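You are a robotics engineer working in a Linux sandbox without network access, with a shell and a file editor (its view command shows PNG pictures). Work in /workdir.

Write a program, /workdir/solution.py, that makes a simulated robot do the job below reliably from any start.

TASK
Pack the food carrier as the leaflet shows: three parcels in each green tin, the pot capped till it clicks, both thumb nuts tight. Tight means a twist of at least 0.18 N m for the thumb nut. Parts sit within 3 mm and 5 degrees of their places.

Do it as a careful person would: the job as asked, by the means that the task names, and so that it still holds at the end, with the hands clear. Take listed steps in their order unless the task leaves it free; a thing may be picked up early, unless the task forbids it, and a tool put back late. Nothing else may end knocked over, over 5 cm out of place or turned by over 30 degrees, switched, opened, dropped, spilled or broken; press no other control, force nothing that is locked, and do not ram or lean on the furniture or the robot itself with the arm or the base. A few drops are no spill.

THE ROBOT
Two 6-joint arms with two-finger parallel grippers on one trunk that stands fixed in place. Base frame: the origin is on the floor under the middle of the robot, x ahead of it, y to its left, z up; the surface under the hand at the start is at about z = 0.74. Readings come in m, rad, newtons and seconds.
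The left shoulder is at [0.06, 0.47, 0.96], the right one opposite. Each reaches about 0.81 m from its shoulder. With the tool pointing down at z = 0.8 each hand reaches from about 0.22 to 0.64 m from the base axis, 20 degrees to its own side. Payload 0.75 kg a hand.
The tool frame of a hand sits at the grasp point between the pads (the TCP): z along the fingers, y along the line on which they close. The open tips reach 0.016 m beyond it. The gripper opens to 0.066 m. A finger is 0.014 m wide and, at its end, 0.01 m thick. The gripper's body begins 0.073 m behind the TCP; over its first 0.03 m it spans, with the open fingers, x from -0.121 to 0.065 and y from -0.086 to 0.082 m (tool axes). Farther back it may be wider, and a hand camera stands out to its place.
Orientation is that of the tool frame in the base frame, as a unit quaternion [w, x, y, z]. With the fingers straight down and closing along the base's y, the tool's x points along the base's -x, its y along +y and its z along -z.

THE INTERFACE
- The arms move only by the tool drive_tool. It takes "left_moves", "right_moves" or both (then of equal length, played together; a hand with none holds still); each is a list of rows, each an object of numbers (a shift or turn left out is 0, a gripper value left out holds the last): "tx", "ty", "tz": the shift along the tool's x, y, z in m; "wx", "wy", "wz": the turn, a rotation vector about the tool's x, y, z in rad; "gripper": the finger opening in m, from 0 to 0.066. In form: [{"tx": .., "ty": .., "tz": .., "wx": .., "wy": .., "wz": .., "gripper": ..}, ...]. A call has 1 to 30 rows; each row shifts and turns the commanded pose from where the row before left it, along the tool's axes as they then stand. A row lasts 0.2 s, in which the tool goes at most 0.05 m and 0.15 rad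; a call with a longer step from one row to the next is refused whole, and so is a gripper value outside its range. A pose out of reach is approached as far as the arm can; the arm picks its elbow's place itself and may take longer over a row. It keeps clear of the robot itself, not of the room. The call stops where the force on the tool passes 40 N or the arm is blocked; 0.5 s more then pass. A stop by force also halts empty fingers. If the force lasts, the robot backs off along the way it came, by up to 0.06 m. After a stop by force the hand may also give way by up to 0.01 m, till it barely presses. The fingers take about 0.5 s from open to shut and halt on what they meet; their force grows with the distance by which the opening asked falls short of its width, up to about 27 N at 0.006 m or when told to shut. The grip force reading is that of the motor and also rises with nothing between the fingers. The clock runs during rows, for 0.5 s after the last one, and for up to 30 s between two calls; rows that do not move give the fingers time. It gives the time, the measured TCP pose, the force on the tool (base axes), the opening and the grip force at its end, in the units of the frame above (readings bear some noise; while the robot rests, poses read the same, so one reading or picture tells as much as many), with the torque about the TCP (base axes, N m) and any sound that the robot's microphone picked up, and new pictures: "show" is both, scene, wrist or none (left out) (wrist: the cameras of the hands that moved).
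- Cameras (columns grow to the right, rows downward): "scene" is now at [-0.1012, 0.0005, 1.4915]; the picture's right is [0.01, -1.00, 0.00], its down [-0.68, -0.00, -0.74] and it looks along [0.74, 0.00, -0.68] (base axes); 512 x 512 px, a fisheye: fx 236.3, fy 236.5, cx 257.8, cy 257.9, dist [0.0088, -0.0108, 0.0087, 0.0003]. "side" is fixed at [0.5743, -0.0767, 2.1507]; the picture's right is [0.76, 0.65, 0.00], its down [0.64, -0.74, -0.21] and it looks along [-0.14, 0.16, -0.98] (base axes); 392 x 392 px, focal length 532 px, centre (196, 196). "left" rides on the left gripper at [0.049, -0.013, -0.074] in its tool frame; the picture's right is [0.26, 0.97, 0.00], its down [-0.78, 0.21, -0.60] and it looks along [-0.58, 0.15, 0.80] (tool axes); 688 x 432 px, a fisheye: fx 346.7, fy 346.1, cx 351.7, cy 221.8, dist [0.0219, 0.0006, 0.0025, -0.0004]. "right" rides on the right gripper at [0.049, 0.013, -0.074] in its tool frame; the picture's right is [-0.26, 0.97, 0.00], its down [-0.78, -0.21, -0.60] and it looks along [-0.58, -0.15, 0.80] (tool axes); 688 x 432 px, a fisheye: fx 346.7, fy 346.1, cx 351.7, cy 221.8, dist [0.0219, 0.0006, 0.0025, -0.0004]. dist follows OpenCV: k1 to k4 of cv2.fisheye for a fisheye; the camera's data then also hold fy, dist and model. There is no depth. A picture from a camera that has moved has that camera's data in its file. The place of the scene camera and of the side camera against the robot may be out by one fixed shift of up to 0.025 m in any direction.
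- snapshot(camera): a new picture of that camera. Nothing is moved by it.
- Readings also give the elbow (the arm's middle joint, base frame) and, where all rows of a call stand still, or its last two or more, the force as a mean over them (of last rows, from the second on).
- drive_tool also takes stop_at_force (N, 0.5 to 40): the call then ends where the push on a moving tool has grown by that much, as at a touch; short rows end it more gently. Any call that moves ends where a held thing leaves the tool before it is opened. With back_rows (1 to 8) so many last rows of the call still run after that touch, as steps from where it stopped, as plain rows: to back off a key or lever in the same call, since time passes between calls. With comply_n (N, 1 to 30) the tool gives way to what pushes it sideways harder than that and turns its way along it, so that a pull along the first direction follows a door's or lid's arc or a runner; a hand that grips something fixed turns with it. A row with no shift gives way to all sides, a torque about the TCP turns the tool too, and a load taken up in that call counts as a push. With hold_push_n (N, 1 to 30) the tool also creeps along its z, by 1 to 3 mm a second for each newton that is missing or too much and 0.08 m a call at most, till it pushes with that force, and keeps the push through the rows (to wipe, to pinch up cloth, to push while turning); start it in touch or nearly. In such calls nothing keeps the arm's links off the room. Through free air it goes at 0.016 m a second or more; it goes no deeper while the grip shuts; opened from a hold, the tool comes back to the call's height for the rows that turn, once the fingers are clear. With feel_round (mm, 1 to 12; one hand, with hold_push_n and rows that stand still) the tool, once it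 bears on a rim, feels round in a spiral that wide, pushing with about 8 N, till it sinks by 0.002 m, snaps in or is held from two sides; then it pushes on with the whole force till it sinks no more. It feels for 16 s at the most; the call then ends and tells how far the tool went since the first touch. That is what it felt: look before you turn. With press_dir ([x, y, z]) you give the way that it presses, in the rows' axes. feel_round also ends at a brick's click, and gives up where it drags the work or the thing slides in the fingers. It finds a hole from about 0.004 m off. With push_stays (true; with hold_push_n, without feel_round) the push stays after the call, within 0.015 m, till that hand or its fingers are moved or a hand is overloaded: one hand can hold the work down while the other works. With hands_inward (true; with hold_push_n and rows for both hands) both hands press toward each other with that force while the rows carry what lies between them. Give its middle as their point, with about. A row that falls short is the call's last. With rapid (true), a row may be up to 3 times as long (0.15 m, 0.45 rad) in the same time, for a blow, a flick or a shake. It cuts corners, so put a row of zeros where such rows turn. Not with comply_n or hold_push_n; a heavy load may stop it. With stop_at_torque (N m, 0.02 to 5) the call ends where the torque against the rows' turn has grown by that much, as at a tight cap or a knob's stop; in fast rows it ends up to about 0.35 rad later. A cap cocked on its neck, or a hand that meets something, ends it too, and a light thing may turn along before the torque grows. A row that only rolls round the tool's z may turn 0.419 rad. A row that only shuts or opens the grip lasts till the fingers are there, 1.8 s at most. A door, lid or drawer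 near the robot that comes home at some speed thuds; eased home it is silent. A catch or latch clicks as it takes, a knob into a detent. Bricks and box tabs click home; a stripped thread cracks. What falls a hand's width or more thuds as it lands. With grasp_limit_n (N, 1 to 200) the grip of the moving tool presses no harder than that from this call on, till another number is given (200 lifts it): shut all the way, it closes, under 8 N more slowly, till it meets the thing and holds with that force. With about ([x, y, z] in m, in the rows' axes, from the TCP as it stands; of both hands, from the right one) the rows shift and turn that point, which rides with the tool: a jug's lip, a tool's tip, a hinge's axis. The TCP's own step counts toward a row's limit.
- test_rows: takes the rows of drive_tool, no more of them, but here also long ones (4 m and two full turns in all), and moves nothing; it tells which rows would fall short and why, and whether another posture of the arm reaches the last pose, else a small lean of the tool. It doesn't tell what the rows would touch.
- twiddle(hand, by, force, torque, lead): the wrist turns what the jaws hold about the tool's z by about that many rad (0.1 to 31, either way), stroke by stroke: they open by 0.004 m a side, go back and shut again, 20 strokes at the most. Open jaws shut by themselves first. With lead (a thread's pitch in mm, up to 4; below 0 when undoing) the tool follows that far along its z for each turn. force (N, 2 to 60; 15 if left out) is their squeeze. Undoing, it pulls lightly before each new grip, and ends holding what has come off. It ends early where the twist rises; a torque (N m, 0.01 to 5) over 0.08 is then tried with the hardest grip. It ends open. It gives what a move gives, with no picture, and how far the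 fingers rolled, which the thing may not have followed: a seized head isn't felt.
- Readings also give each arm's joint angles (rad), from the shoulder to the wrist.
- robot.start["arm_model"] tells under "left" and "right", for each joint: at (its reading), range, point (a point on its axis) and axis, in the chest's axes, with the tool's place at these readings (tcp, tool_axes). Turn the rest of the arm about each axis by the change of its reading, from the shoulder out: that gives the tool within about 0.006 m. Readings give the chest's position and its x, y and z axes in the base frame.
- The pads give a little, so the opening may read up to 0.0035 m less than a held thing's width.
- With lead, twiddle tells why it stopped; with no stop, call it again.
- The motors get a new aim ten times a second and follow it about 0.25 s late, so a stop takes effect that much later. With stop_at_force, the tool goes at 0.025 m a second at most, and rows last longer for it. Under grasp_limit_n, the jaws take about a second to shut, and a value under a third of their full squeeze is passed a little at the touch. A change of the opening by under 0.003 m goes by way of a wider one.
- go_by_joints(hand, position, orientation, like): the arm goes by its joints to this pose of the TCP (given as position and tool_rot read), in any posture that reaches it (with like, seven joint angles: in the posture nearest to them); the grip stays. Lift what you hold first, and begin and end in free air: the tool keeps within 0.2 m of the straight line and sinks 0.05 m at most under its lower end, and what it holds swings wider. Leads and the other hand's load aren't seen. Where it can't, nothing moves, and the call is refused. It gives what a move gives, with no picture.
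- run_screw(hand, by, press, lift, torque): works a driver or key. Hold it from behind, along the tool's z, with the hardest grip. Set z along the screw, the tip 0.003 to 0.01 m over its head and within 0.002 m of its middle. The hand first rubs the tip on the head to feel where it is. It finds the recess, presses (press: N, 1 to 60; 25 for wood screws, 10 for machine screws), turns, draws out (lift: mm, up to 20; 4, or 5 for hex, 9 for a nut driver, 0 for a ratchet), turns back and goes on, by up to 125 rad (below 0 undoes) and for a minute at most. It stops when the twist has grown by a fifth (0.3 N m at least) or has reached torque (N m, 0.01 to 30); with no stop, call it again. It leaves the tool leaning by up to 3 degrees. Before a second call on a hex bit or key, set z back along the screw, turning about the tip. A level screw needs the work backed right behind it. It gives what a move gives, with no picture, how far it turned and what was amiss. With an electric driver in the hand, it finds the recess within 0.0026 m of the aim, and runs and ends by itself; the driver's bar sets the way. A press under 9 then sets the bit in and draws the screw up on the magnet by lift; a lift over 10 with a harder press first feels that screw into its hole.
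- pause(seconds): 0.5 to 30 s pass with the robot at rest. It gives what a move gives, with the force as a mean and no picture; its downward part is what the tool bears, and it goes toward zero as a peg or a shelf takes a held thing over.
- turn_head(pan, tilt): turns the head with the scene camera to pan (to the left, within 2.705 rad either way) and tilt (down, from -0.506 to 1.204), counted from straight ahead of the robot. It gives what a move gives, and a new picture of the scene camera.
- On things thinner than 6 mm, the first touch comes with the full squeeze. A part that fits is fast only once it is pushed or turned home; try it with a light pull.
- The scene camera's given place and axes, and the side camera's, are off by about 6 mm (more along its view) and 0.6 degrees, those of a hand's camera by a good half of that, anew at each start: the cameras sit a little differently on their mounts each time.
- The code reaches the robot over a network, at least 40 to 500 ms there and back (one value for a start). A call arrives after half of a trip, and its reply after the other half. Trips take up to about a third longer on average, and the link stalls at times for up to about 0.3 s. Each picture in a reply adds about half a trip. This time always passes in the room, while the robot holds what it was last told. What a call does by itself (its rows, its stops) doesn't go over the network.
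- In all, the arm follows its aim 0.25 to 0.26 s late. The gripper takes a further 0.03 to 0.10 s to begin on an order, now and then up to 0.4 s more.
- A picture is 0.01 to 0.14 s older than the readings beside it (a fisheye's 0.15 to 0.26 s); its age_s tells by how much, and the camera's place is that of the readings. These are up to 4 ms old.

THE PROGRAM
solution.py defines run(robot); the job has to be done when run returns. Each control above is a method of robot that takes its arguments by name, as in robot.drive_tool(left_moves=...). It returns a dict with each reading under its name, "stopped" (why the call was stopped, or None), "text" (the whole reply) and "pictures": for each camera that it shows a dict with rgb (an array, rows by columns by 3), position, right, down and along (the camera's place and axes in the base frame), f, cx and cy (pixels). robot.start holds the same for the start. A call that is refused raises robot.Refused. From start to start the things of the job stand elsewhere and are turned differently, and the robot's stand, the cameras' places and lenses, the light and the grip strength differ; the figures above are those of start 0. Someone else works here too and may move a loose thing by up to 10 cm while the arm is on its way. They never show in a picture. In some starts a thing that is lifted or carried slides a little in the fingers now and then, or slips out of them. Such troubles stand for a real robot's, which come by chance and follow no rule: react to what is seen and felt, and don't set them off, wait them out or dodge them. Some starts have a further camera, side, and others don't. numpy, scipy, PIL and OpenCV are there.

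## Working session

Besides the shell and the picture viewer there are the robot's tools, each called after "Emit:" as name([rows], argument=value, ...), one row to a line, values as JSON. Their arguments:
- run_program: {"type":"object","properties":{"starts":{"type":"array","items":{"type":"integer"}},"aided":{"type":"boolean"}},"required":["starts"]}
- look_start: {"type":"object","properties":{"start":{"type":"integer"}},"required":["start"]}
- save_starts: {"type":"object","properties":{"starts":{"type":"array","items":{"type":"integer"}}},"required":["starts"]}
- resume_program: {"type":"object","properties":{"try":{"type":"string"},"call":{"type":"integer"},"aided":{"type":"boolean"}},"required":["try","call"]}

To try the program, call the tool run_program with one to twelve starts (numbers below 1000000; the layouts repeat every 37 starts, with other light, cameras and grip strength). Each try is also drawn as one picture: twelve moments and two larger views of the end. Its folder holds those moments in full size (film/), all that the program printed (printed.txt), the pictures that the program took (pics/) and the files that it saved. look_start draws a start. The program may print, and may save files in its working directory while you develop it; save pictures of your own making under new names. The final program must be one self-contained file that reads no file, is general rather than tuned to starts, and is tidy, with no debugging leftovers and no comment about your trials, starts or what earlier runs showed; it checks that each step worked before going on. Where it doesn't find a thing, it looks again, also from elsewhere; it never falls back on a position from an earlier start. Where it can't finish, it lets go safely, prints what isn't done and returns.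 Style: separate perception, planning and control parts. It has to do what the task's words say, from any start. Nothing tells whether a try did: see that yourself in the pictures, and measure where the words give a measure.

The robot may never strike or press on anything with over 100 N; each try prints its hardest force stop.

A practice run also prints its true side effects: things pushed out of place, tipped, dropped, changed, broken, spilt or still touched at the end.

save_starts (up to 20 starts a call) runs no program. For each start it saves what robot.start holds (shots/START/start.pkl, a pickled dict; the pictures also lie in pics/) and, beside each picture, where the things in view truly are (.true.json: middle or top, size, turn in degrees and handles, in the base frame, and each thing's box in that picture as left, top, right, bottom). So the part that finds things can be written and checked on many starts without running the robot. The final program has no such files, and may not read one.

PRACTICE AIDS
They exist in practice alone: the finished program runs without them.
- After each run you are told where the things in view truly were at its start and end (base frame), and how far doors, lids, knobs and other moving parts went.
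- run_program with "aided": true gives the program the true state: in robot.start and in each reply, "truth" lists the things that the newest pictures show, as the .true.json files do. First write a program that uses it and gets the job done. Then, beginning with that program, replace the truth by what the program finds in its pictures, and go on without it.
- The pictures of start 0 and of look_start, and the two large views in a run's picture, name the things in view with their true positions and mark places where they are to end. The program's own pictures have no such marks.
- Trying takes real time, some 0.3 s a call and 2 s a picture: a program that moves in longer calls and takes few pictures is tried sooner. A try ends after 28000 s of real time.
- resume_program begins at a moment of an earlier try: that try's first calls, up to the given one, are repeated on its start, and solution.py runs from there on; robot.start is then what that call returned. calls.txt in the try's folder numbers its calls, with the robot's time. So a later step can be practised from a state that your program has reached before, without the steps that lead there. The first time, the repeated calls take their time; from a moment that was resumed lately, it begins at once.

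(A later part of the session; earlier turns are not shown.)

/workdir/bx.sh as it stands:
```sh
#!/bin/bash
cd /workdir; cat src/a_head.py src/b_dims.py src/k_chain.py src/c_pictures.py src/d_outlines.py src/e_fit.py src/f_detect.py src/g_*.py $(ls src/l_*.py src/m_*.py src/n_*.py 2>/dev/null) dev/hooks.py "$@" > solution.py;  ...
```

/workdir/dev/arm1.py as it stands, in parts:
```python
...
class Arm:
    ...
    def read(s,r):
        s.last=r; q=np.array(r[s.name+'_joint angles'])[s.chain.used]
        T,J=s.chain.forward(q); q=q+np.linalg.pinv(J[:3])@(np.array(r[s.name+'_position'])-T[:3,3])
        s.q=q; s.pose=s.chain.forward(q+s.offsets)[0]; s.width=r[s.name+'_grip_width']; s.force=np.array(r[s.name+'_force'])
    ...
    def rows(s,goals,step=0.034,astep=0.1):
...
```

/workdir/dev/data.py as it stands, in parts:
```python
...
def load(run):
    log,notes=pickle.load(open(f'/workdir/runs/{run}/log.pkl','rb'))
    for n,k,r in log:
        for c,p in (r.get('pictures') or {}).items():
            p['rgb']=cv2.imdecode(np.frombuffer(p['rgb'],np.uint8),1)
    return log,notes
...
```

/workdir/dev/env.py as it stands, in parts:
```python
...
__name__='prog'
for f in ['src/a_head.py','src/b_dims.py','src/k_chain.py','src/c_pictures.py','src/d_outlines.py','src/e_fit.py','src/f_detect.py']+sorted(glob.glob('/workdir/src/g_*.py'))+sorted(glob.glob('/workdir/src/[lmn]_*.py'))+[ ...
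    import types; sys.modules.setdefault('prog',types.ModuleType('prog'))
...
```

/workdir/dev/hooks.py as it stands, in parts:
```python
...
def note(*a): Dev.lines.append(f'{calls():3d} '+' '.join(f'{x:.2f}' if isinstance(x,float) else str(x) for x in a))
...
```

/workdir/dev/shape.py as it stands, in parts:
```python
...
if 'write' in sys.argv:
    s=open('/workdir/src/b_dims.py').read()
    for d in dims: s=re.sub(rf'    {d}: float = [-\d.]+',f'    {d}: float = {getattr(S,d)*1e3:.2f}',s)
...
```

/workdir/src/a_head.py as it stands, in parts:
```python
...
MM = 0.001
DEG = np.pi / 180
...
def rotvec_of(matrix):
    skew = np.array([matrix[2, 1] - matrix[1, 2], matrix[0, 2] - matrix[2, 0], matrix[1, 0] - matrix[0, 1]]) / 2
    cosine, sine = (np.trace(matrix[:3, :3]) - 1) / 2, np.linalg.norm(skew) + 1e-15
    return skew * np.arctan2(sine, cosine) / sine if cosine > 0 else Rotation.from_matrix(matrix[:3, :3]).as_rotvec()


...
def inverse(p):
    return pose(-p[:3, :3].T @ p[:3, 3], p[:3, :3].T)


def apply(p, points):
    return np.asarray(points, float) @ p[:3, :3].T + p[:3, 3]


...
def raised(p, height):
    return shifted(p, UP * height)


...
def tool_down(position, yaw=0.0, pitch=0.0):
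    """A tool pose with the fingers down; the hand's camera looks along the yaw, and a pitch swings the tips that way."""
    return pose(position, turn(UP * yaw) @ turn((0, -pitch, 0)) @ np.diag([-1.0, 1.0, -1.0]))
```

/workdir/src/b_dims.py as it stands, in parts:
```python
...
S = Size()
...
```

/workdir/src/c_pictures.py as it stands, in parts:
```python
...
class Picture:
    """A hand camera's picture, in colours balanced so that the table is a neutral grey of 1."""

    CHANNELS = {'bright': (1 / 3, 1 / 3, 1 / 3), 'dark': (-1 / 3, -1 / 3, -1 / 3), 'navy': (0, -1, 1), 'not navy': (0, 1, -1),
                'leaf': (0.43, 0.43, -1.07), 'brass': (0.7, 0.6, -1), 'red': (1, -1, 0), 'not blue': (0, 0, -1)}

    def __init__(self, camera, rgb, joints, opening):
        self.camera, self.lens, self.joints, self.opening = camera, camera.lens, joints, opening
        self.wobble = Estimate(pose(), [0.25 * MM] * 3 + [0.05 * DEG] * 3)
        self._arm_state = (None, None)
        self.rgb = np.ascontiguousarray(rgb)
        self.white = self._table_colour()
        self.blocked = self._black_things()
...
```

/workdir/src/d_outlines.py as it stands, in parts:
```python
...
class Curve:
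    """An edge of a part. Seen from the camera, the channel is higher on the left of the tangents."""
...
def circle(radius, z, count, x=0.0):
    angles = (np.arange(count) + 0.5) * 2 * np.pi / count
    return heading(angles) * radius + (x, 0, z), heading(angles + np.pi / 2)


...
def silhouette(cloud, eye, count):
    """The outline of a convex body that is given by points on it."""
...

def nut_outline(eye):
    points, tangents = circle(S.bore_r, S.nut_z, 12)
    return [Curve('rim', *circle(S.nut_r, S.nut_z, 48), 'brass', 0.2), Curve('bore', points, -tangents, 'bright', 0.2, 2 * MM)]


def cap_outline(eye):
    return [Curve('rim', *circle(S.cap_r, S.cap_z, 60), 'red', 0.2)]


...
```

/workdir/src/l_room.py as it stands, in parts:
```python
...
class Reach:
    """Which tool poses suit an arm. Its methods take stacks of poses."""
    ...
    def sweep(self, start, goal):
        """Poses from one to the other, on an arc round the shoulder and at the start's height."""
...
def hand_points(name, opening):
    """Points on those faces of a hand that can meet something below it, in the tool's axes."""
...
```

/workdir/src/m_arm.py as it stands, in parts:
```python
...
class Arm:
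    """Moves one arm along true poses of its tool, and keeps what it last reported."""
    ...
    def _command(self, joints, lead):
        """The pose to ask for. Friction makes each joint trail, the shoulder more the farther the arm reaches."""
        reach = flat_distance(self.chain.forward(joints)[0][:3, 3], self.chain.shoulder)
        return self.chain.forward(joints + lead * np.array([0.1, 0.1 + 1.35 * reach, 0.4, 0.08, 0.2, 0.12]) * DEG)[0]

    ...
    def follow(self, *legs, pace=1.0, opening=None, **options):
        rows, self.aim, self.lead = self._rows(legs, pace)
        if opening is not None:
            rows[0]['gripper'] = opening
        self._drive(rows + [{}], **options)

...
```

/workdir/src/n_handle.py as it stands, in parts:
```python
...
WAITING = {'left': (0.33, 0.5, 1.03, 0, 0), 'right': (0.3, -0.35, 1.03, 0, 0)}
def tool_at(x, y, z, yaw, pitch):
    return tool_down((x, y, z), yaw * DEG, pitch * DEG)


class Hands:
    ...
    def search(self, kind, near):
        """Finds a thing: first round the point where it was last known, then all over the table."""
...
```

```bash
cd /workdir; python3 - <<'E'
import pickle,numpy as np,glob,re,collections
for s,c in ((19,159),(13,219)):
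    D=pickle.load(open(f'runs/015_start{s}/log.pkl','rb')); n,k,r=D['log'][c]
    print([l for l in r['text'].split('\n') if 'reach' in l], [k for k in r if 'reach' in k], r['right_joint angles'], r['left_joint angles'])
C=collections.Counter()
for f in glob.glob('runs/01[2-6]*/log.pkl'):
    D=pickle.load(open(f,'rb'))
    for i,(n,k,r) in enumerate(D['log']):
        for l in r.get('text','').split('\n'):
            key=l.split(':')[0]
            if not re.match(r'(left|right)_|time_s|chest|head pan|.*joints allow',key): C[n,re.sub(r'[-\d.]+','#',l)[:230]]+=1
for k,v in C.most_common(): print(v,k)
E
```

```text
["right hand out of reach, approached as far as the arm can: row 1 (row 1: the arm would meet the robot's body; short by 0.003 m and 0.0 rad)"] ['right hand out of reach, approached as far as the arm can'] [0.895, 0.223, 0.0, 2.332, 0.003, 0.672, -0.031] [-0.11, -0.288, 0.0, 1.993, -0.031, 1.428, -0.075]
["left hand out of reach, approached as far as the arm can: row 2 (row 2: the arm would meet the robot's body; short by 0.006 m and 0.0 rad)"] ['left hand out of reach, approached as far as the arm can'] [0.436, -0.297, 0.0, 1.984, 0.042, 1.466, 0.508] [1.257, 1.019, 0.0, 0.908, -0.017, 0.955, -0.033]
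795 ('snapshot', 'taken')
614 ('test_rows', 'every row is in reach')
92 ('drive_tool', 'stops so far: #, the hardest at # N')
4 ('drive_tool', "stopped in row # (right hand): the force on the tool changed by as much as was asked; the commanded pose now lies on the row's line, as far along as the tool got")
4 ('drive_tool', 'stopped in row # (left hand): the force on the tool passed its limit at # N (the readings are from after the stop); the commanded pose is now the measured one')
4 ('drive_tool', "left hand out of reach, approached as far as the arm can: row # (row #: the arm would meet the robot's body; short by # m and # rad)")
2 ('drive_tool', "stopped in row # (left hand): the force on the tool changed by as much as was asked; the commanded pose now lies on the row's line, as far along as the tool got")
2 ('drive_tool', "right hand out of reach, approached as far as the arm can: row # (row #: the arm would meet the robot's body; short by # m and # rad)")
1 ('drive_tool', 'stopped in row # (left hand): the held thing left the tool; the commanded pose is now the measured one')
1 ('drive_tool', 'stopped in row # (right hand): the held thing left the tool; the commanded pose is now the measured one')
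1 ('drive_tool', 'stopped in row # (right hand): the force on the tool passed its limit at # N (the readings are from after the stop); the commanded pose is now the measured one')
```

```bash
cd /workdir; python3 - <<'E'
import cv2,numpy as np,glob
print(sorted(glob.glob('runs/015_start19/film/*')))
a=cv2.imread(sorted(glob.glob('runs/015_start19/film/*'))[-1]); print(a.shape); cv2.imwrite('v/a.png',a)
E
```

```text
['runs/015_start19/film/00_0s.png', 'runs/015_start19/film/01_20s.png', 'runs/015_start19/film/02_41s.png', 'runs/015_start19/film/03_63s.png', 'runs/015_start19/film/04_82s.png', 'runs/015_start19/film/05_113s.png', 'runs/015_start19/film/06_136s.png', 'runs/015_start19/film/07_164s.png', 'runs/015_start19/film/08_194s.png', 'runs/015_start19/film/09_231s.png', 'runs/015_start19/film/10_275s.png', 'runs/015_start19/film/11_322s.png']
(400, 640, 3)
```

View /workdir/runs/015_start19/film.png

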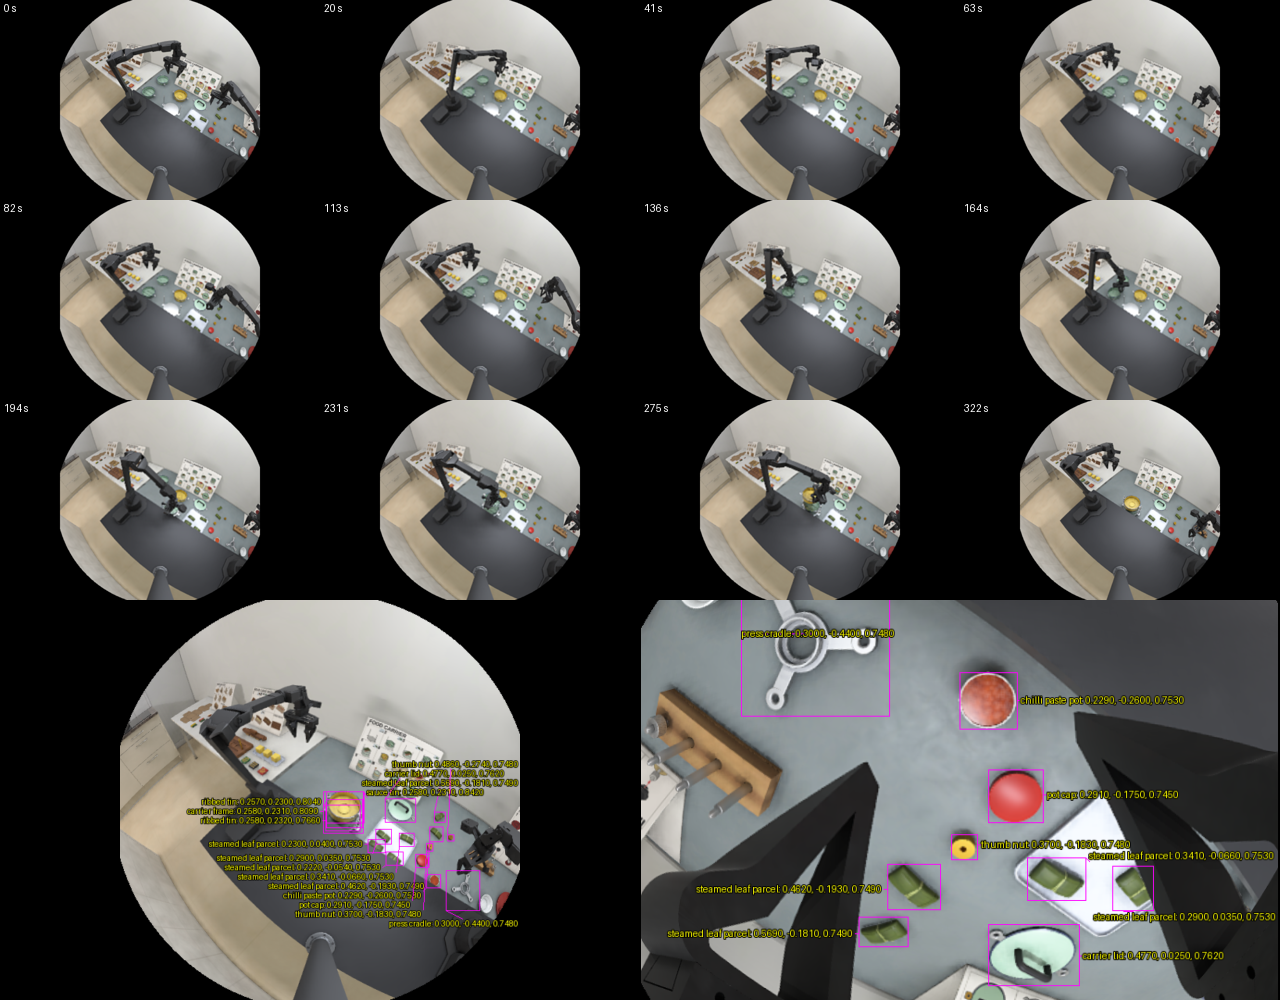

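```bash
cd /workdir; cat > dev/x7.py <<'E'

def body(robot):
    out=[]
    for name,y in (('left',0.1),('right',-0.22)):
        arm=Arm(robot,name); R=Reach(arm.chain)
        for yaw in ((-135,-90,-60,-30,0,30,60) if name=='left' else (-45,0,20,45,90,135,160)):
            home=tool_down((0.34,y,0.95),yaw*DEG)
            arm.follow(list(R.sweep(arm.aimed,raised(home,0.04))[1:]),[home])
            for z,pitch in ((0.76,0),(0.76,20),(0.76,-20),(0.79,0),(0.83,0),(0.87,0),(0.92,0)):
                poses=[tool_down((0.34,y,(z+0.95)/2),yaw*DEG,pitch*DEG/2)]+[tool_down((0.30-0.006*k,y,z),yaw*DEG,pitch*DEG) for k in range(29)]
                command=arm._command(arm.aim,arm.lead); rows=[]
                for c in poses:
                    s=inverse(command)@c; command=c; rows.append(dict(zip(arm.ROW_KEYS,map(float,np.r_[s[:3,3],rotvec_of(s)]))))
                r=robot.test_rows(**{f'{name}_moves':rows}); note('T',name,yaw,z,pitch,r['text'][:300].replace('\n','|'))
        arm.follow(list(R.sweep(arm.aimed,tool_at(*WAITING[name]))[1:]),[tool_at(*WAITING[name])])
E
./bx.sh dev/x7.py
```

```text
(no output)
```

Emit:
run_program(starts=[19])

```text
start 19: the program ran to its end; ended at 87 s after 116 calls; force stops 0; side effects: none; picture: runs/017_start19/film.png
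truly, at the start (base frame, m): carrier frame middle [0.258, 0.231, 0.809], turned -90.0 degrees; ribbed tin middle [0.279, 0.512, 0.759], turned -90.0 degrees; steamed leaf parcel middle [0.23, 0.04, 0.753], turned -92.0 degrees; steamed leaf parcel middle [0.29, 0.035, 0.753], turned -99.0 degrees; steamed leaf parcel middle [0.569, -0.181, 0.749], turned 152.0 degrees; ribbed tin middle [0.511, 0.507, 0.759], turned 49.0 degrees; steamed leaf parcel middle [0.222, -0.054, 0.753], turned -98.0 degrees; steamed leaf parcel middle [0.341, -0.066, 0.753], turned 95.0 degrees; steamed leaf parcel middle [0.462, -0.193, 0.749], turned 75.0 degrees; sauce tin middle [0.436, 0.238, 0.759], turned -85.0 degrees; chilli paste pot middle [0.229, -0.26, 0.753], turned -151.0 degrees; carrier lid middle [0.477, 0.025, 0.762], turned -95.0 degrees; pot cap middle [0.291, -0.175, 0.745], turned -15.0 degrees; thumb nut middle [0.486, -0.274, 0.748], turned -143.0 degrees; thumb nut middle [0.37, -0.183, 0.748], turned 114.0 degrees; parcel tray middle [0.286, -0.012, 0.745], turned -95.0 degrees
truly, at the end (base frame, m): carrier frame middle [0.258, 0.231, 0.809], turned -90.0 degrees; ribbed tin middle [0.279, 0.512, 0.759], turned -90.0 degrees; steamed leaf parcel middle [0.23, 0.04, 0.753], turned -92.0 degrees; steamed leaf parcel middle [0.29, 0.035, 0.753], turned -99.0 degrees; steamed leaf parcel middle [0.569, -0.181, 0.749], turned 152.0 degrees; ribbed tin middle [0.511, 0.507, 0.759], turned 49.0 degrees; steamed leaf parcel middle [0.222, -0.054, 0.753], turned -98.0 degrees; steamed leaf parcel middle [0.341, -0.066, 0.753], turned 95.0 degrees; steamed leaf parcel middle [0.462, -0.193, 0.749], turned 75.0 degrees; sauce tin middle [0.436, 0.238, 0.759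], turned -85.0 degrees; chilli paste pot middle [0.229, -0.26, 0.753], turned -151.0 degrees; carrier lid middle [0.477, 0.025, 0.762], turned -95.0 degrees; pot cap middle [0.291, -0.175, 0.745], turned -15.0 degrees; thumb nut middle [0.486, -0.274, 0.748], turned -143.0 degrees; thumb nut middle [0.37, -0.183, 0.748], turned 114.0 degrees; press cradle middle [0.3, -0.44, 0.748], turned -90.0 degrees
```

```bash
cd /workdir; grep " T " runs/017_start19/notes.txt | head -3; python3 - <<'E'
import re
L={}
for l in open('/workdir/runs/017_start19/notes.txt'):
    w=l.split()
    if w[1]=='T':
        m=re.search(r'rows? (\d+)',l); why='B' if 'body' in l else 'o'
        L.setdefault((w[2],w[3]),[]).append(f"{w[4]}/{w[5]}:"+(f"{300-6*(int(m[1])-2)}{why}" if m else 'ok'))
for k,v in L.items(): print(k,*v)
E
```

```text
  3 T left -135 0.76 0 left hand would fall short: row 14, 15, 16, 17, 18, 19, 20, 21, 22, 23, 24, 25, 26, 27, 28, 29, 30 (row 14: the arm would meet the robot's body; short by 0.006 m and 0.0 rad; no clear posture reaches the last pose from here)
  4 T left -135 0.76 20 left hand would fall short: row 16, 17, 18, 19, 20, 21, 22, 23, 24, 25, 26, 27, 28, 29, 30 (row 16: the arm would meet the robot's body; short by 0.007 m and 0.0 rad; no clear posture reaches the last pose from here)
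  5 T left -135 0.76 -20 left hand would fall short: row 4, 5, 6, 7, 8, 9, 10, 11, 12, 13, 14, 15, 16, 17, 18, 19, 20, 21, 22, 23, 24, 25, 26, 27, 28, 29, 30 (row 4: the arm would meet the robot's body; short by 0.004 m and 0.0 rad; no clear posture reaches the last pose from here)
('left', '-135') 0.76/0:228B 0.76/20:216B 0.76/-20:288B 0.79/0:222B 0.83/0:204B 0.87/0:ok 0.92/0:ok
('left', '-90') 0.76/0:240B 0.76/20:246B 0.76/-20:246B 0.79/0:228B 0.83/0:210B 0.87/0:ok 0.92/0:ok
('left', '-60') 0.76/0:234B 0.76/20:258B 0.76/-20:222B 0.79/0:228B 0.83/0:210B 0.87/0:ok 0.92/0:ok
('left', '-30') 0.76/0:222B 0.76/20:252B 0.76/-20:204B 0.79/0:210B 0.83/0:192B 0.87/0:ok 0.92/0:ok
('left', '0') 0.76/0:192B 0.76/20:258B 0.76/-20:174B 0.79/0:180B 0.83/0:174B 0.87/0:ok 0.92/0:ok
('left', '30') 0.76/0:216B 0.76/20:246B 0.76/-20:204B 0.79/0:210B 0.83/0:192B 0.87/0:ok 0.92/0:ok
('left', '60') 0.76/0:228B 0.76/20:258B 0.76/-20:222B 0.79/0:222B 0.83/0:210B 0.87/0:ok 0.92/0:ok
('right', '-45') 0.76/0:234B 0.76/20:252B 0.76/-20:216B 0.79/0:210B 0.83/0:198B 0.87/0:ok 0.92/0:ok
('right', '0') 0.76/0:216B 0.76/20:246B 0.76/-20:174B 0.79/0:180B 0.83/0:174B 0.87/0:ok 0.92/0:ok
('right', '20') 0.76/0:216B 0.76/20:252B 0.76/-20:180B 0.79/0:180B 0.83/0:174B 0.87/0:ok 0.92/0:ok
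('right', '45') 0.76/0:222B 0.76/20:246B 0.76/-20:198B 0.79/0:204B 0.83/0:186B 0.87/0:ok 0.92/0:ok
('right', '90') 0.76/0:234B 0.76/20:240B 0.76/-20:234B 0.79/0:216B 0.83/0:204B 0.87/0:ok 0.92/0:ok
('right', '135') 0.76/0:234B 0.76/20:216B 0.76/-20:258B 0.79/0:216B 0.83/0:198B 0.87/0:ok 0.92/0:ok
('right', '160') 0.76/0:216B 0.76/20:198B 0.76/-20:300B 0.79/0:204B 0.83/0:186B 0.87/0:ok 0.92/0:ok
```

```bash
cd /workdir; cat > /tmp/b.py <<'E'
exec(open('/workdir/dev/env.py').read())
import re
L=[]
for l in open('/workdir/runs/017_start19/notes.txt'):
    w=l.split()
    if w[1]=='T':
        m=re.search(r'rows? (\d+)',l); L.append((w[2],float(w[3]),float(w[4]),float(w[5]),(300-6*(int(m[1])-2)+3) if m else 130))
for X0,Z0 in ((0.162,0.85),(0.165,0.858)):
  out={}
  for name,yaw,z,pitch,lim in L:
    p=apply(tool_down((0,0,z),yaw*DEG,pitch*DEG),hand_points(name,0.066)); p=p[p[:,2]<Z0]
    pred=(X0-p[:,0].min())*1e3 if len(p) else 130
    out.setdefault((name,yaw),[]).append(f'{pred-lim:4.0f}')
  for k,v in out.items(): print(k,*v)
  print()
E
python3 /tmp/b.py; python3 - <<'E'
import json,glob
xs=[]
for f in glob.glob('/workdir/shots/*/pics/*scene*.true.json')+glob.glob('/workdir/shots/*/*scene*.true.json'):
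    T=json.load(open(f)); T=T if isinstance(T,list) else T.get('things',T)
    xs+=[(t['centre'][0],t['centre'][1],t['name']) for t in T if t['name'] in('steamed leaf parcel','chilli paste pot','pot cap','thumb nut','carrier frame','ribbed tin','carrier lid','sauce tin')]
xs.sort(); print(xs[:16]); print([x for x in xs if x[2]=='carrier frame'][:4],[x for x in xs if x[2]=='ribbed tin'][:4])
E
```

```text
('left', -135.0)    7    1   -5   -6   -8    0    0
('left', -90.0)    3   -3   -3  -12   -7    0    0
('left', -60.0)   10    8    9   -7   -6    0    0
('left', -30.0)   10    9    1    0    0    0    0
('left', 0.0)   32   -9   23    5   -2    0    0
('left', 30.0)    6   15   -5    0    0    0    0
('left', 60.0)   16    8    9   -1   -6    0    0
('right', -45.0)    1   15    1    8    1    0    0
('right', 0.0)    8    3   23    5   -2    0    0
('right', 20.0)   15    3   24   23   12    0    0
('right', 45.0)   13   21   19   14   13    0    0
('right', 90.0)    9    3    9    0   -1    0    0
('right', 135.0)    1    1   25    0   -2    0    0
('right', 160.0)   -6  -11    8   -3   -3    0    0

('left', -135.0)   26    4   -2    4    3   68    0
('left', -90.0)    6    0    0   -5    2   78    0
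('left', -60.0)   13   11   12    2    4   77    0
('left', -30.0)   13   16    4    8   10   65    0
('left', 0.0)   35    6   26   12    5   45    0
('left', 30.0)    9   22   -2    8   10   65    0
('left', 60.0)   19   11   12    8    4   77    0
('right', -45.0)    4   18    4   16   11   72    0
('right', 0.0)   11   18   26   12    5   45    0
('right', 20.0)   18   18   27   31   21   59    0
('right', 45.0)   16   24   22   22   23   72    0
('right', 90.0)   12    6   12    7    8   78    0
('right', 135.0)   20    4   28   10    9   68    0
('right', 160.0)   53   -8   11    7    6   53    0

[(0.214, -0.3, 'thumb nut'), (0.218, 0.088, 'steamed leaf parcel'), (0.221, -0.018, 'steamed leaf parcel'), (0.222, -0.054, 'steamed leaf parcel'), (0.224, -0.239, 'chilli paste pot'), (0.226, -0.02, 'steamed leaf parcel'), (0.226, 0.088, 'steamed leaf parcel'), (0.226, 0.088, 'steamed leaf parcel'), (0.227, -0.182, 'chilli paste pot'), (0.228, 0.006, 'steamed leaf parcel'), (0.229, -0.26, 'chilli paste pot'), (0.23, 0.04, 'steamed leaf parcel'), (0.231, -0.006, 'steamed leaf parcel'), (0.231, -0.006, 'steamed leaf parcel'), (0.236, 0.019, 'steamed leaf parcel'), (0.236, 0.074, 'steamed leaf parcel')]
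[(0.258, 0.231, 'carrier frame'), (0.258, 0.284, 'carrier frame'), (0.27, 0.296, 'carrier frame'), (0.27, 0.296, 'carrier frame')] [(0.261, 0.565, 'ribbed tin'), (0.265, 0.47, 'ribbed tin'), (0.267, 0.479, 'ribbed tin'), (0.272, 0.543, 'ribbed tin')]
```

```bash
cd /workdir; grep -v "test ok" runs/015_start0/notes.txt | awk '$1>=62 && $1<=84' | cut -c1-170 | grep -v "  fit"; cat src/g_ground.py | sed -n 8,80p
```

```text
 62 held green tin [268.5 551.5 773. ] yaw 84.7 tilt 0.9 err [-3.8  3.5  0. ] yaw 0.7 truetilt 0
 64   l p [355.9 302.  914.5] e [-0.7  2.6 -1.6  0.9  0.1 -0.1] F [ 1.2 -1.   3.6] w 2.40 
 65 held green tin [292.8 287.8 884.4] yaw 95.2 tilt 0.9 err [-3.1  3.5  0.4] yaw 0.2 truetilt 1
 65 base frame [293.3 284.2 739.5] yaw 95.2 tilt 0.0 err [-2.7  3.2 -0.5] yaw 0.2 truetilt 0
 66   l p [356.5 299.3 896. ] e [ 0.2  0.4 -0.1 -0.   0.  -0.1] F [0.6 0.1 3.3] w 2.40 
 67 held green tin [293.5 284.7 865.9] yaw 95.2 tilt 0.1 err [-2.5  3.7 -0.1] yaw 0.2 truetilt 1
 67 base frame [293.2 284.5 739.5] yaw 95.2 tilt 0.0 err [-2.8  3.5 -0.5] yaw 0.2 truetilt 0
 68   l p [356.9 299.7 894.2] e [ 0.7  0.5 -0.   0.  -0.   0. ] F [-0.4  0.1  4. ] w 2.40 
 69   l p [356.3 299.1 885.5] e [ 0.1 -0.1 -0.8  0.  -0.  -0.1] F [ 0.9 -0.8  3.8] w 2.40 
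 70   l p [356.3 298.7 876.5] e [ 0.1 -0.5 -0.8  0.   0.  -0.1] F [ 0.5 -0.8  3.4] w 2.40 
 71 held green tin [293.4 284.2 846.3] yaw 95.1 tilt 0.0 err [-2.6  3.2  0.3] yaw 0.1 truetilt 1
 71 threaded 0 [-0.  -0.1 -0.1  0.  -0.   0. ] [-7.8 -7.7]
 72   l p [356.6 298.4 778.6] e [ 0.4 -0.8  0.9  0.  -0.2  0.1] F [ 2.2 -0.1  3.1] w 2.40 
 73   l p [356.3 298.7 778.4] e [ 0.1 -0.5  0.7  0.  -0.1  0. ] F [ 2.4 -0.1  3.7] w 18.40 
 74   l p [357.2 298.8 823.4] e [0.9 0.1 0.  0.2 0.1 0.3] F [-0.2  0.3 -8.1] w 18.40 
 76   l p [305.1 288.6 952.4] e [ 0.2 -0.3  0.4 -0.  -0.4  0.1] F [ 1.7 -0.6  4.5] w 66.30 
 77 frame frame [293.8 284.6 739.6] yaw 95.1 tilt 0.0 err [-2.2  3.6 -0.4] yaw 0.1 truetilt 0
 77   rods [-0.1  0.5 -0.1 -0.  -0.  -0. ] (np.float64(0.9642857142857143), np.float64(0.9642857142857143))
 77 packed green tin [293.7 284.5 746.8] yaw 95.1 tilt 0.2 err [-2.2  4.5 -0.2] yaw 0.1 truetilt 0 [ 0.1 -0.6  0.4 -0.1  0.1  0. ]
 77 == checkpoint step 2 t  cpu 48.90
 77 == checkpoint step 3 t  cpu 48.90
 77 == checkpoint step 4 t  cpu 48.90
 77 == checkpoint step 5 t  cpu 48.91
 77 plan green tin left direct 0.45 tilt 0.00 grip [  9.1 -63.9  29. ] goal [293.6 285.  784.5]
 79   l p [492.8 542.5 941.8] e [-0.4 -0.9 -6.2 -0.6  0.7 -0.3] F [2.1 0.9 5.6] w 66.30 
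 80 seen green tin [506.4 544.7 739.9] yaw 12.6 tilt 0.1 err [-3.6  4.7 -0.1] yaw 0.6 truetilt 0
 82   l p [530.1 483.2 804.7] e [ 0.9 -1.1  0.8  0.   0.4  0.2] F [2.6 1.  4.8] w 28.00 
 83 near green tin [506.6 544.6 740.3] yaw 12.8 tilt 0.2 err [-3.4  4.7  0.3] yaw 0.8 truetilt 0
 84   l p [528.9 484.9 769.2] e [-0.8  0.5 -0.3  0.1 -0.  -0. ] F [1.8 0.  4.5] w 28.00 
    """Where the table is bare, and where the tray and the leaflet stand."""

    CELL = 4 * MM

    def __init__(self, pictures):
        (left, near), (right, far) = WORK_AREA
        x, y = np.mgrid[left:right:self.CELL, near:far:self.CELL]
        self.spots = np.stack([x, y, 0 * x + TABLE_Z], -1)
        bare, seen = np.zeros((2,) + x.shape)
        for picture in pictures:
            colours, clear = picture.sample(picture.project(self.spots))
            way = self.spots - picture.eye[:3, 3]
            weight = clear * np.clip(2 + np.hypot(way[..., 0], way[..., 1]) / way[..., 2], 0, 1)
            bright, red, yellow = shades(colours)
            bare += weight * ((bright > 0.6) & (bright < min(1.25, 245 / picture.white.max())) & (np.abs(red) < 0.05) & (np.abs(yellow) < 0.08))
            seen += weight
        self.bare = bare / (seen + 0.05)
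        self.leaflet = self._match(self._leaflet_pattern, np.arange(-6, 7, 2) * DEG)
        self.tray = self._match(self._tray_pattern, np.arange(0, 180, 3) * DEG)

    @staticmethod
    def _leaflet_pattern(x, y):
        beside = np.abs(y) - LEAFLET_HALF_WIDTH
        before = (x < 0) & (x > -16 * MM) & (beside < 0)
        flanks = (x > 0) & (x < 40 * MM) & (beside > 0) & (beside < 24 * MM)
        return (x > 0) & (x < 40 * MM) & (beside < 0), before / before.sum() + flanks / flanks.sum()

    @staticmethod
    def _tray_pattern(x, y):
        outside = np.maximum(np.abs(x) - TRAY_HALF_SIZE[0], np.abs(y) - TRAY_HALF_SIZE[1])
        return (outside < 0) & (outside > -20 * MM), (outside > 0) & (outside < 12 * MM)

    def _match(self, pattern, yaws):
        """The pose at which a pattern's inside is covered and its outside is bare."""
        x, y = np.mgrid[-60:61, -60:61] * -self.CELL
        best = (-np.inf, None)
        for yaw in yaws:
            inside, outside = pattern(x * np.cos(yaw) + y * np.sin(yaw), y * np.cos(yaw) - x * np.sin(yaw))
            score = fftconvolve(self.bare, outside / outside.sum() - inside / inside.sum(), 'same')
            if score.max() > best[0]:
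                best = (score.max(), upright(*self.spots.reshape(-1, 3)[score.argmax()], yaw))
        self.scores = getattr(self, 'scores', []) + [round(float(best[0]), 2)]  #dev
        return best[1]

    def behind_leaflet(self, points):
        x, y, _ = np.moveaxis(apply(inverse(self.leaflet), points), -1, 0)
        return (x > 0) & (np.abs(y) < LEAFLET_HALF_WIDTH + 0.4 * np.maximum(x - 40 * MM, 0))

    def inside_tray(self, points):
        """How far these points lie within the tray's outer edge."""
        return (TRAY_HALF_SIZE - np.abs(apply(inverse(self.tray), points)[..., :2])).min(-1)

    def level(self, points):
        return np.where(self.inside_tray(points) > 0, TRAY_FLOOR_Z, TABLE_Z)

    def free_spots(self, known, radius):
        """Spots with so much flat ground round them, once the known things are out of the way."""
        flat = self.bare > 0.4
        for thing in known:
            flat |= flat_distance(self.spots, thing.position) < max(thing.kind.half_size) + 0.5 * min(thing.kind.height, 40 * MM) + 8 * MM
        inside = self.inside_tray(self.spots)
        flat = ((flat & (inside < -4 * MM)) | (inside > 12 * MM)) & ~self.behind_leaflet(self.spots)
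        flat = cv2.medianBlur(flat.astype(np.uint8), 3)
        roomy = cv2.distanceTransform(np.pad(flat, 1), cv2.DIST_L2, 5)[1:-1, 1:-1] * self.CELL > radius
        spots = self.spots[::3, ::3][roomy[::3, ::3]]
        spots[:, 2] = self.level(spots)
        return spots
```

```bash
cd /workdir; grep -v "test ok" runs/015_start19/notes.txt | awk '$1>=63 && $1<=92' | cut -c1-170 | grep -v "  fit"; ./pv.py 3 0.7 15_19:68,71,74
```

```text
 63   l p [325.5 380.3 892.3] e [133.9 160.6 -22.   -0.3  -0.  107.2] F [2.  0.3 5.9] w 0.00 stopped in row 18 (left hand): the held thing left the tool; the commanded po
 63 TROUBLE the left arm stopped in row 18 (left hand): the held thing left the tool; the commanded pose is now the measured one
 64   l p [325.4 380.4 891.9] e [-0.1  0.1 -0.4  0.   0.   0. ] F [ 2.6 -0.7  6.2] w 0.00 
 65   l p [323.7 381.7 940.5] e [-1.6  1.3 -1.4 -0.3  0.1 -0.3] F [ 1.2 -0.6 -8.9] w 0.00 
 67   l p [310.9 441.6 957.2] e [ 0.7 -0.4 -0.3 -0.4 -0.1  0.2] F [1.1 0.9 5.5] w 65.70 
 68 found green tin [302.4 454.4 740.3] yaw 38.5 tilt 0.1 err [-1.6 -2.6  0.3] yaw -0.5 truetilt 0
 68 plan green tin left direct 0.45 tilt 5.00 grip [ 10.1 -63.9  28.6] goal [255.4 229.6 746.5]
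 70   l p [302.9 462.7 942.8] e [-0.3  0.  -0.5 -0.2 -0.1 -0.4] F [ 0.9 -0.4  5.7] w 65.70 
 71 seen green tin [302.7 454.3 740.3] yaw 38.4 tilt 0.1 err [-1.2 -2.7  0.3] yaw -0.6 truetilt 0
 73   l p [350.5 412.2 804.6] e [ 0.1  1.7  0.8  0.2  0.  -0. ] F [ 3.1 -0.7  4.8] w 27.80 
 74 near green tin [302.3 454.9 740.7] yaw 38.6 tilt 0.1 err [-1.7 -2.1  0.7] yaw -0.4 truetilt 0
 75   l p [351.3 411.8 769.4] e [ 1.1  0.4 -0.   0.2 -0.   0. ] F [ 3.5 -0.1  5.3] w 27.80 
 76   l p [350.7 411.7 768.9] e [ 0.5  0.3 -0.5  0.2  0.1  0.1] F [0.3 1.4 5.7] w 2.40 
 77   l p [348.9 411.4 801.3] e [-1.3 -0.1 -3.1  0.   0.7  0.5] F [ -1.4   0.6 -12. ] w 2.40 
 78 held green tin [302.8 456.3 774.1] yaw 35.6 tilt 1.0 err [-2.  -2.4  1.1] yaw 0.6 truetilt 1
 80   l p [193.3 221.  910.3] e [ 1.4  2.2 -2.9  0.8 -0.1  0.5] F [ 0.6 -1.4  3.5] w 2.40 
 81 held green tin [257.  232.6 876.9] yaw -90.0 tilt 0.4 err [-1.1 -1.6  0.9] yaw 0.0 truetilt 0
 81 base frame [255.9 230.  739.5] yaw 89.9 tilt 0.1 err [-2.  -0.9 -0.5] yaw -0.1 truetilt 0
 82   l p [192.6 218.3 899.3] e [ 0.3 -0.6 -0.4  0.1  0.  -0.2] F [ 1.1 -0.9  3.8] w 2.40 
 83 held green tin [256.3 229.3 865.5] yaw -90.4 tilt 0.2 err [-1.7 -1.7  0.5] yaw -0.4 truetilt 0
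 83 base frame [255.6 230.  739.5] yaw 89.9 tilt 0.1 err [-2.3 -0.9 -0.5] yaw -0.1 truetilt 0
 84   l p [192.  219.4 897.7] e [ 0.   0.6  0.   0.2  0.1 -0.3] F [ 0.6 -1.3  3.5] w 2.40 
 85   l p [192.2 218.  897.6] e [ 0.2 -0.8 -0.  -0.4 -0.2  0.4] F [ 1.  -0.3  3.5] w 2.40 
 86   l p [191.5 219.6 896.7] e [-0.5  0.8 -0.9  0.2 -0.  -0.1] F [-0.3 -0.3  3.3] w 2.40 
 87   l p [191.2 219.2 898.3] e [-0.8  0.4  0.6  0.1  0.1  0.2] F [-0.1  0.1  3.9] w 2.40 
 88   l p [192.9 216.8 897.6] e [ 0.9 -2.   0.   0.  -0.  -0.2] F [-0.6 -2.1  3.9] w 2.40 
 89   l p [192.5 218.5 897.2] e [ 0.5 -0.3 -0.4 -0.2  0.  -0. ] F [ 0.  -0.5  3.3] w 2.40 
 90   l p [192.3 218.8 890. ] e [ 0.3 -0.   0.4 -0.2 -0.1 -0.2] F [ 1.2 -1.6  4.8] w 2.40 
 91   l p [192.1 219.4 881.9] e [ 0.1  0.6  1.3 -0.3 -0.1  0. ] F [ 1.6 -2.2  4.4] w 2.40 
 92 held green tin [255.7 230.3 848.4] yaw -90.1 tilt 0.4 err [-1.3 -1.5  0.4] yaw -0.1 truetilt 1
 92 threaded 0 [-0.1 -0.  -0.1  0.  -0.   0.1] [-6.1 -5.1]
```

View /workdir/v/a.png

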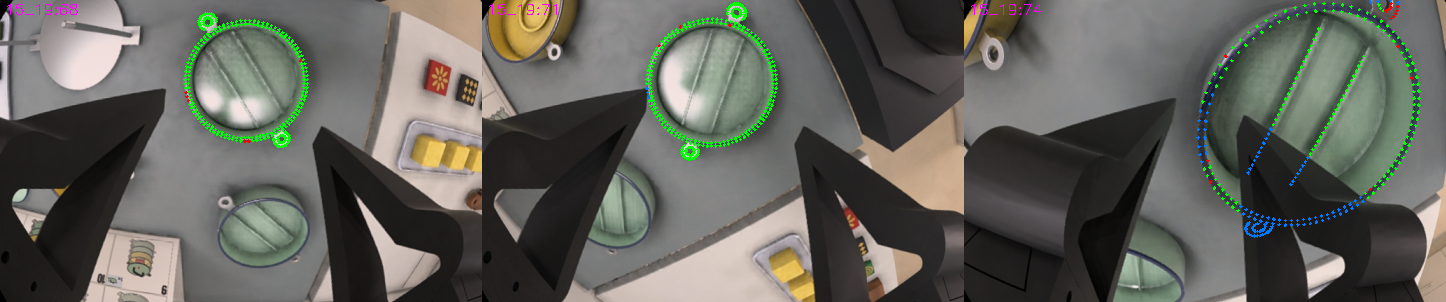

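```bash
cd /workdir; ./pv.py 3 2.2 crop=230,90,470,290 15_4:309,324,327 15_4:210,230,235; cat dev/shape.py | head -50
```

```text
# fits a kind's dimensions to close pictures: shape.py KIND dim,dim,... [write]
exec(open('/workdir/dev/env.py').read())
import re,os
from scipy.sparse import lil_matrix
from scipy.sparse.linalg import lsqr
kind=globals()[sys.argv[1]]; dims=[d for d in sys.argv[2].split(',') if d]
RUNS=os.environ.get('RUNS','13_0,13_7,13_13,13_19').split(',')
names={'carrier frame':FRAME,'ribbed tin':GREEN_TIN,'sauce tin':SAUCE_TIN,'carrier lid':LID,'steamed leaf parcel':PARCEL,'chilli paste pot':POT,'pot cap':CAP,'thumb nut':NUT}
data=[]  # (run, tag, sighting)
for run in RUNS:
    D=run_data(run); job=job_at(D,0); r,s=run.split('_'); static=None
    for line in open(f'/workdir/runs/{int(r):03d}_start{s}/notes.txt'):
        m=re.match(r' *(\d+) (?:shot )?(side|far|near|at|shut|held|seen) '+kind.name+r' \[',line)
        if not m: continue
        i,tag=int(m[1]),m[2]; P=pic(D,job,i); p0=[p for n,p in P.state if n==kind.name][0]
        T=[t for t in truth_at(D,i) or [] if names.get(t['name']) is kind and flat_distance(np.array(t['centre']),p0[:3,3])<0.012]
        if not T or abs(T[0]['centre'][2]-kind.height/2-p0[2,3])>0.05: continue
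        t=T[0]; P.wobble.spread=np.array([.4*MM]*3+[.08*DEG]*3)
        if tag in('shut','held'):
            if tag=='held' and 'shot' in line and t['centre'][2]-kind.height/2<0.75: continue
            if t['tilt']>1 or ('shot' not in line and not fresh): continue
            fresh=False
            if 'shot' in line and static is not None: p0=static.pose
            th=Thing(kind,upright(*p0[:2,3],t['centre'][2]-kind.height/2,yaw_of(p0)),np.array([5*MM,5*MM,.6*MM,.6*DEG,.6*DEG,5*DEG]))
            if tag=='held' and 'shot' in line:
                prev=data[-1][2]; th.pose=P.tool@inverse(prev.picture.tool)@prev.thing.pose
        else:
            if static is None or flat_distance(static.position,p0[:3,3])>0.01: static=Thing(kind,upright(*p0[:2,3],round((t['centre'][2]-kind.height/2-.74)/.004)*.004+.74,yaw_of(p0)),np.array([5*MM,5*MM,.2*MM,.1*DEG,.1*DEG,5*DEG]))
            th=static; fresh=True
        sg=Sighting(P,th); fit([sg],[th,P.wobble],(14,8,5,3)); data.append((run,tag,sg))
def pts(sg): return np.vstack([c.points for c in sg.thing.curves(sg.picture)])
free=list({id(e):e for _,_,sg in data for e in (sg.thing,sg.picture.wobble)}.values()); place={id(e):6*k for k,e in enumerate(free)}; n=6*len(free)
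start={d:getattr(S,d) for d in dims}
for it in range(7 if dims else 1):
    H=np.zeros((n+len(dims),)*2); g=np.zeros(n+len(dims))
    for e in free:
        k=place[id(e)]; H[k:k+6,k:k+6]+=np.diag(e.spread**-2.); g[k:k+6]+=e.error()/e.spread**2
    for j,d in enumerate(dims): H[n+j,n+j]+=(3*MM)**-2; g[n+j]+=(getattr(S,d)-start[d])/(3*MM)**2
    for _,_,sg in data:
        sg.measure(8 if it<2 else 4); r=sg.misses(); w=sg.weights/(1+(r/(3 if it<2 else 1.5))**2)**2/1.5**2; J=np.zeros((len(r),len(g))); base=sg.points
        for e in (sg.thing,sg.picture.wobble):
            p=e.pose
            for c in range(6):
                e.pose=nudged(p,np.eye(6)[c]*1e-5); J[:,place[id(e)]+c]=(sg.misses()-r)/1e-5
            e.pose=p
        for j,d in enumerate(dims):
            v=getattr(S,d); setattr(S,d,v+5e-5); q=pts(sg); setattr(S,d,v)
            if len(q)==len(base): sg.points=q; J[:,n+j]=np.clip((sg.misses()-r)/5e-5,-8000,8000); sg.points=base
        H+=J.T@(J*w[:,None]); g+=J.T@(w*r)
    st=-np.linalg.solve(H,g)
```

View /workdir/v/a.png

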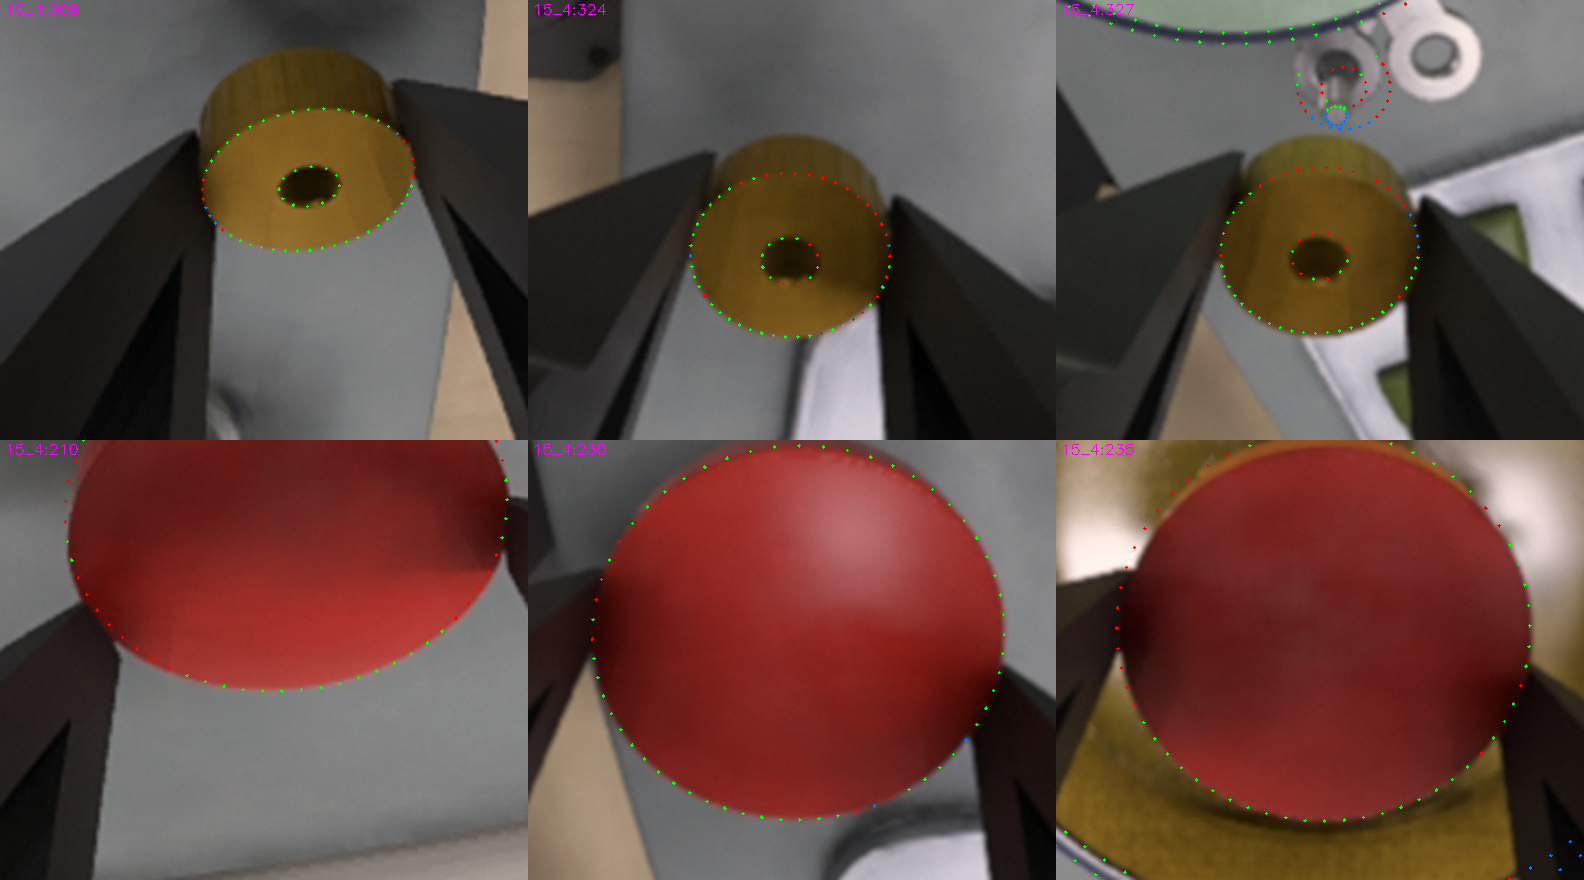

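```bash
cd /workdir; export OMP_NUM_THREADS=1 OPENBLAS_NUM_THREADS=1; cp -r src /tmp/src_015; python3 - <<'E'
p='src/d_outlines.py'; s=open(p).read()
s=s.replace('''def nut_outline(eye):
    points, tangents = circle(S.bore_r, S.nut_z, 12)
    return [Curve('rim', *circle(S.nut_r, S.nut_z, 48), 'brass', 0.2), Curve('bore', points, -tangents, 'bright', 0.2, 2 * MM)]


def cap_outline(eye):
    return [Curve('rim', *circle(S.cap_r, S.cap_z, 60), 'red', 0.2)]
''','''def drum_outline(eye, radius, foot, top):
    return silhouette(np.vstack([circle(radius, z, 72)[0] for z in (foot, top)]), eye, 60)


def nut_outline(eye):
    points, tangents = circle(S.bore_r, S.nut_z, 12)
    return [Curve('rim', *drum_outline(eye, S.nut_r, S.nut_foot, S.nut_z), 'brass', 0.15), Curve('bore', points, -tangents, 'bright', 0.2, 2 * MM)]


def cap_outline(eye):
    return [Curve('rim', *drum_outline(eye, S.cap_r, S.cap_foot, S.cap_z), 'red', 0.2)]
''')
open(p,'w').write(s)
p='src/b_dims.py'; s=open(p).read()
s=s.replace("    bore_r:","    nut_foot: float = 0.50 * MM\n    bore_r:").replace("    pot_r:","    cap_foot: float = 0.50 * MM\n    pot_r:")
open(p,'w').write(s)
p='src/c_pictures.py'; s=open(p).read()
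s=s.replace("'brass': (0.7, 0.6, -1), 'red': (1, -1, 0)","'brass': (0.7, 0.35, -1), 'red': (1, -1.5, 0.5)")
open(p,'w').write(s)
E
sed -i 's/job=job_at(D,0); r,s/job=job_at(D,0); r,s/' dev/shape.py; tail -16 dev/shape.py; RUNS=13_0,13_7,13_13,13_19,15_4,15_13 python3 dev/shape.py CAP cap_r,cap_z,cap_foot; RUNS=13_0,13_7,13_13,13_19,15_4 python3 dev/shape.py NUT nut_r,nut_z,nut_foot,bore_r
```

```text
    sgs=[sg for _,t,sg in data if t==tag]
    if not sgs: continue
    out=[]
    for sg in sgs: sg.measure(4)
    for lab in sorted(set(np.concatenate([sg.labels for sg in sgs]))):
        r=np.concatenate([sg.misses()[(sg.labels==lab)&(sg.weights>.25)] for sg in sgs]); vis=sum((sg.visible&(sg.labels==lab)).sum() for sg in sgs)
        if len(r): out.append(f'{lab} {np.median(r):.2f}/{np.median(np.abs(r))*1.48:.2f}/{len(r)/max(vis,1):.2f}')
    print(tag,len(sgs),' | '.join(out),'zerr',np.round(np.mean([sg.thing.error()[2] for sg in sgs])*1e3,2),'wob',np.round(np.sqrt(np.mean([np.sum(sg.picture.wobble.error()[:3]**2) for sg in sgs]))*1e3,2))
for run,tag,sg in data:
    if tag in os.environ.get('SHOW','at,held').split(','):
        note_fit(sg); ims.append(shown(sg.picture,1,(200,20,500,290) if kind not in ROUND_PARTS else (120,0,688,300)))
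sheet(ims[:int(os.environ.get('N',8))],4 if kind not in ROUND_PARTS else 3)
if 'write' in sys.argv:
    s=open('/workdir/src/b_dims.py').read()
    for d in dims: s=re.sub(rf'    {d}: float = [-\d.]+',f'    {d}: float = {getattr(S,d)*1e3:.2f}',s)
    open('/workdir/src/b_dims.py','w').write(s)
{'cap_r': '27.45+-0.07', 'cap_z': '8.35+-0.25', 'cap_foot': '7.15+-0.39'} 33
side 5 rim 0.09/0.23/1.00 zerr -0.02 wob 0.33
far 4 rim -0.03/0.16/1.00 zerr 0.01 wob 0.24
seen 4 rim 0.08/0.23/1.00 zerr -0.06 wob 0.22
near 8 rim 0.04/0.26/0.98 zerr -0.02 wob 0.29
at 3 rim 0.06/0.25/0.96 zerr -0.03 wob 0.19
shut 3 rim -0.08/0.32/0.90 zerr 0.32 wob 0.23
held 6 rim 0.04/0.58/0.90 zerr 0.18 wob 0.28
{'nut_r': '13.03+-0.05', 'nut_z': '14.24+-0.29', 'nut_foot': '3.46+-0.33', 'bore_r': '3.71+-0.04'} 26
side 4 bore -0.48/0.71/1.00 | rim 0.05/0.21/0.94 zerr 0.04 wob 0.37
far 4 bore -0.18/0.46/1.00 | rim -0.05/0.45/0.90 zerr 0.04 wob 0.15
seen 2 bore -0.18/0.29/1.00 | rim 0.25/0.37/0.87 zerr -0.12 wob 0.23
near 5 bore -0.03/0.21/0.90 | rim -0.03/0.32/0.95 zerr -0.02 wob 0.35
at 3 bore 0.20/0.36/0.82 | rim -0.11/0.24/0.91 zerr 0.05 wob 0.31
shut 3 bore 0.34/0.51/0.84 | rim -0.07/0.22/0.85 zerr 0.22 wob 0.13
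held 5 bore 0.16/0.57/0.97 | rim -0.02/0.27/0.87 zerr 0.07 wob 0.13
```

```bash
cd /workdir; export OMP_NUM_THREADS=1 OPENBLAS_NUM_THREADS=1; SHOW=near,at,held N=16 RUNS=13_0,13_7,13_13,13_19,15_4,15_13 python3 dev/shape.py CAP ''
```

```text
{} 33
side 5 rim 0.07/0.27/0.94 zerr -0.12 wob 0.33
far 4 rim 0.23/0.49/0.97 zerr -0.11 wob 0.32
seen 4 rim 0.26/0.55/0.94 zerr -0.17 wob 0.38
near 8 rim 0.12/0.54/0.93 zerr -0.14 wob 0.32
at 3 rim 0.12/0.76/0.93 zerr -0.16 wob 0.27
shut 3 rim 0.05/0.67/0.89 zerr -0.26 wob 0.14
held 6 rim 0.02/0.47/0.93 zerr -0.42 wob 0.24
```

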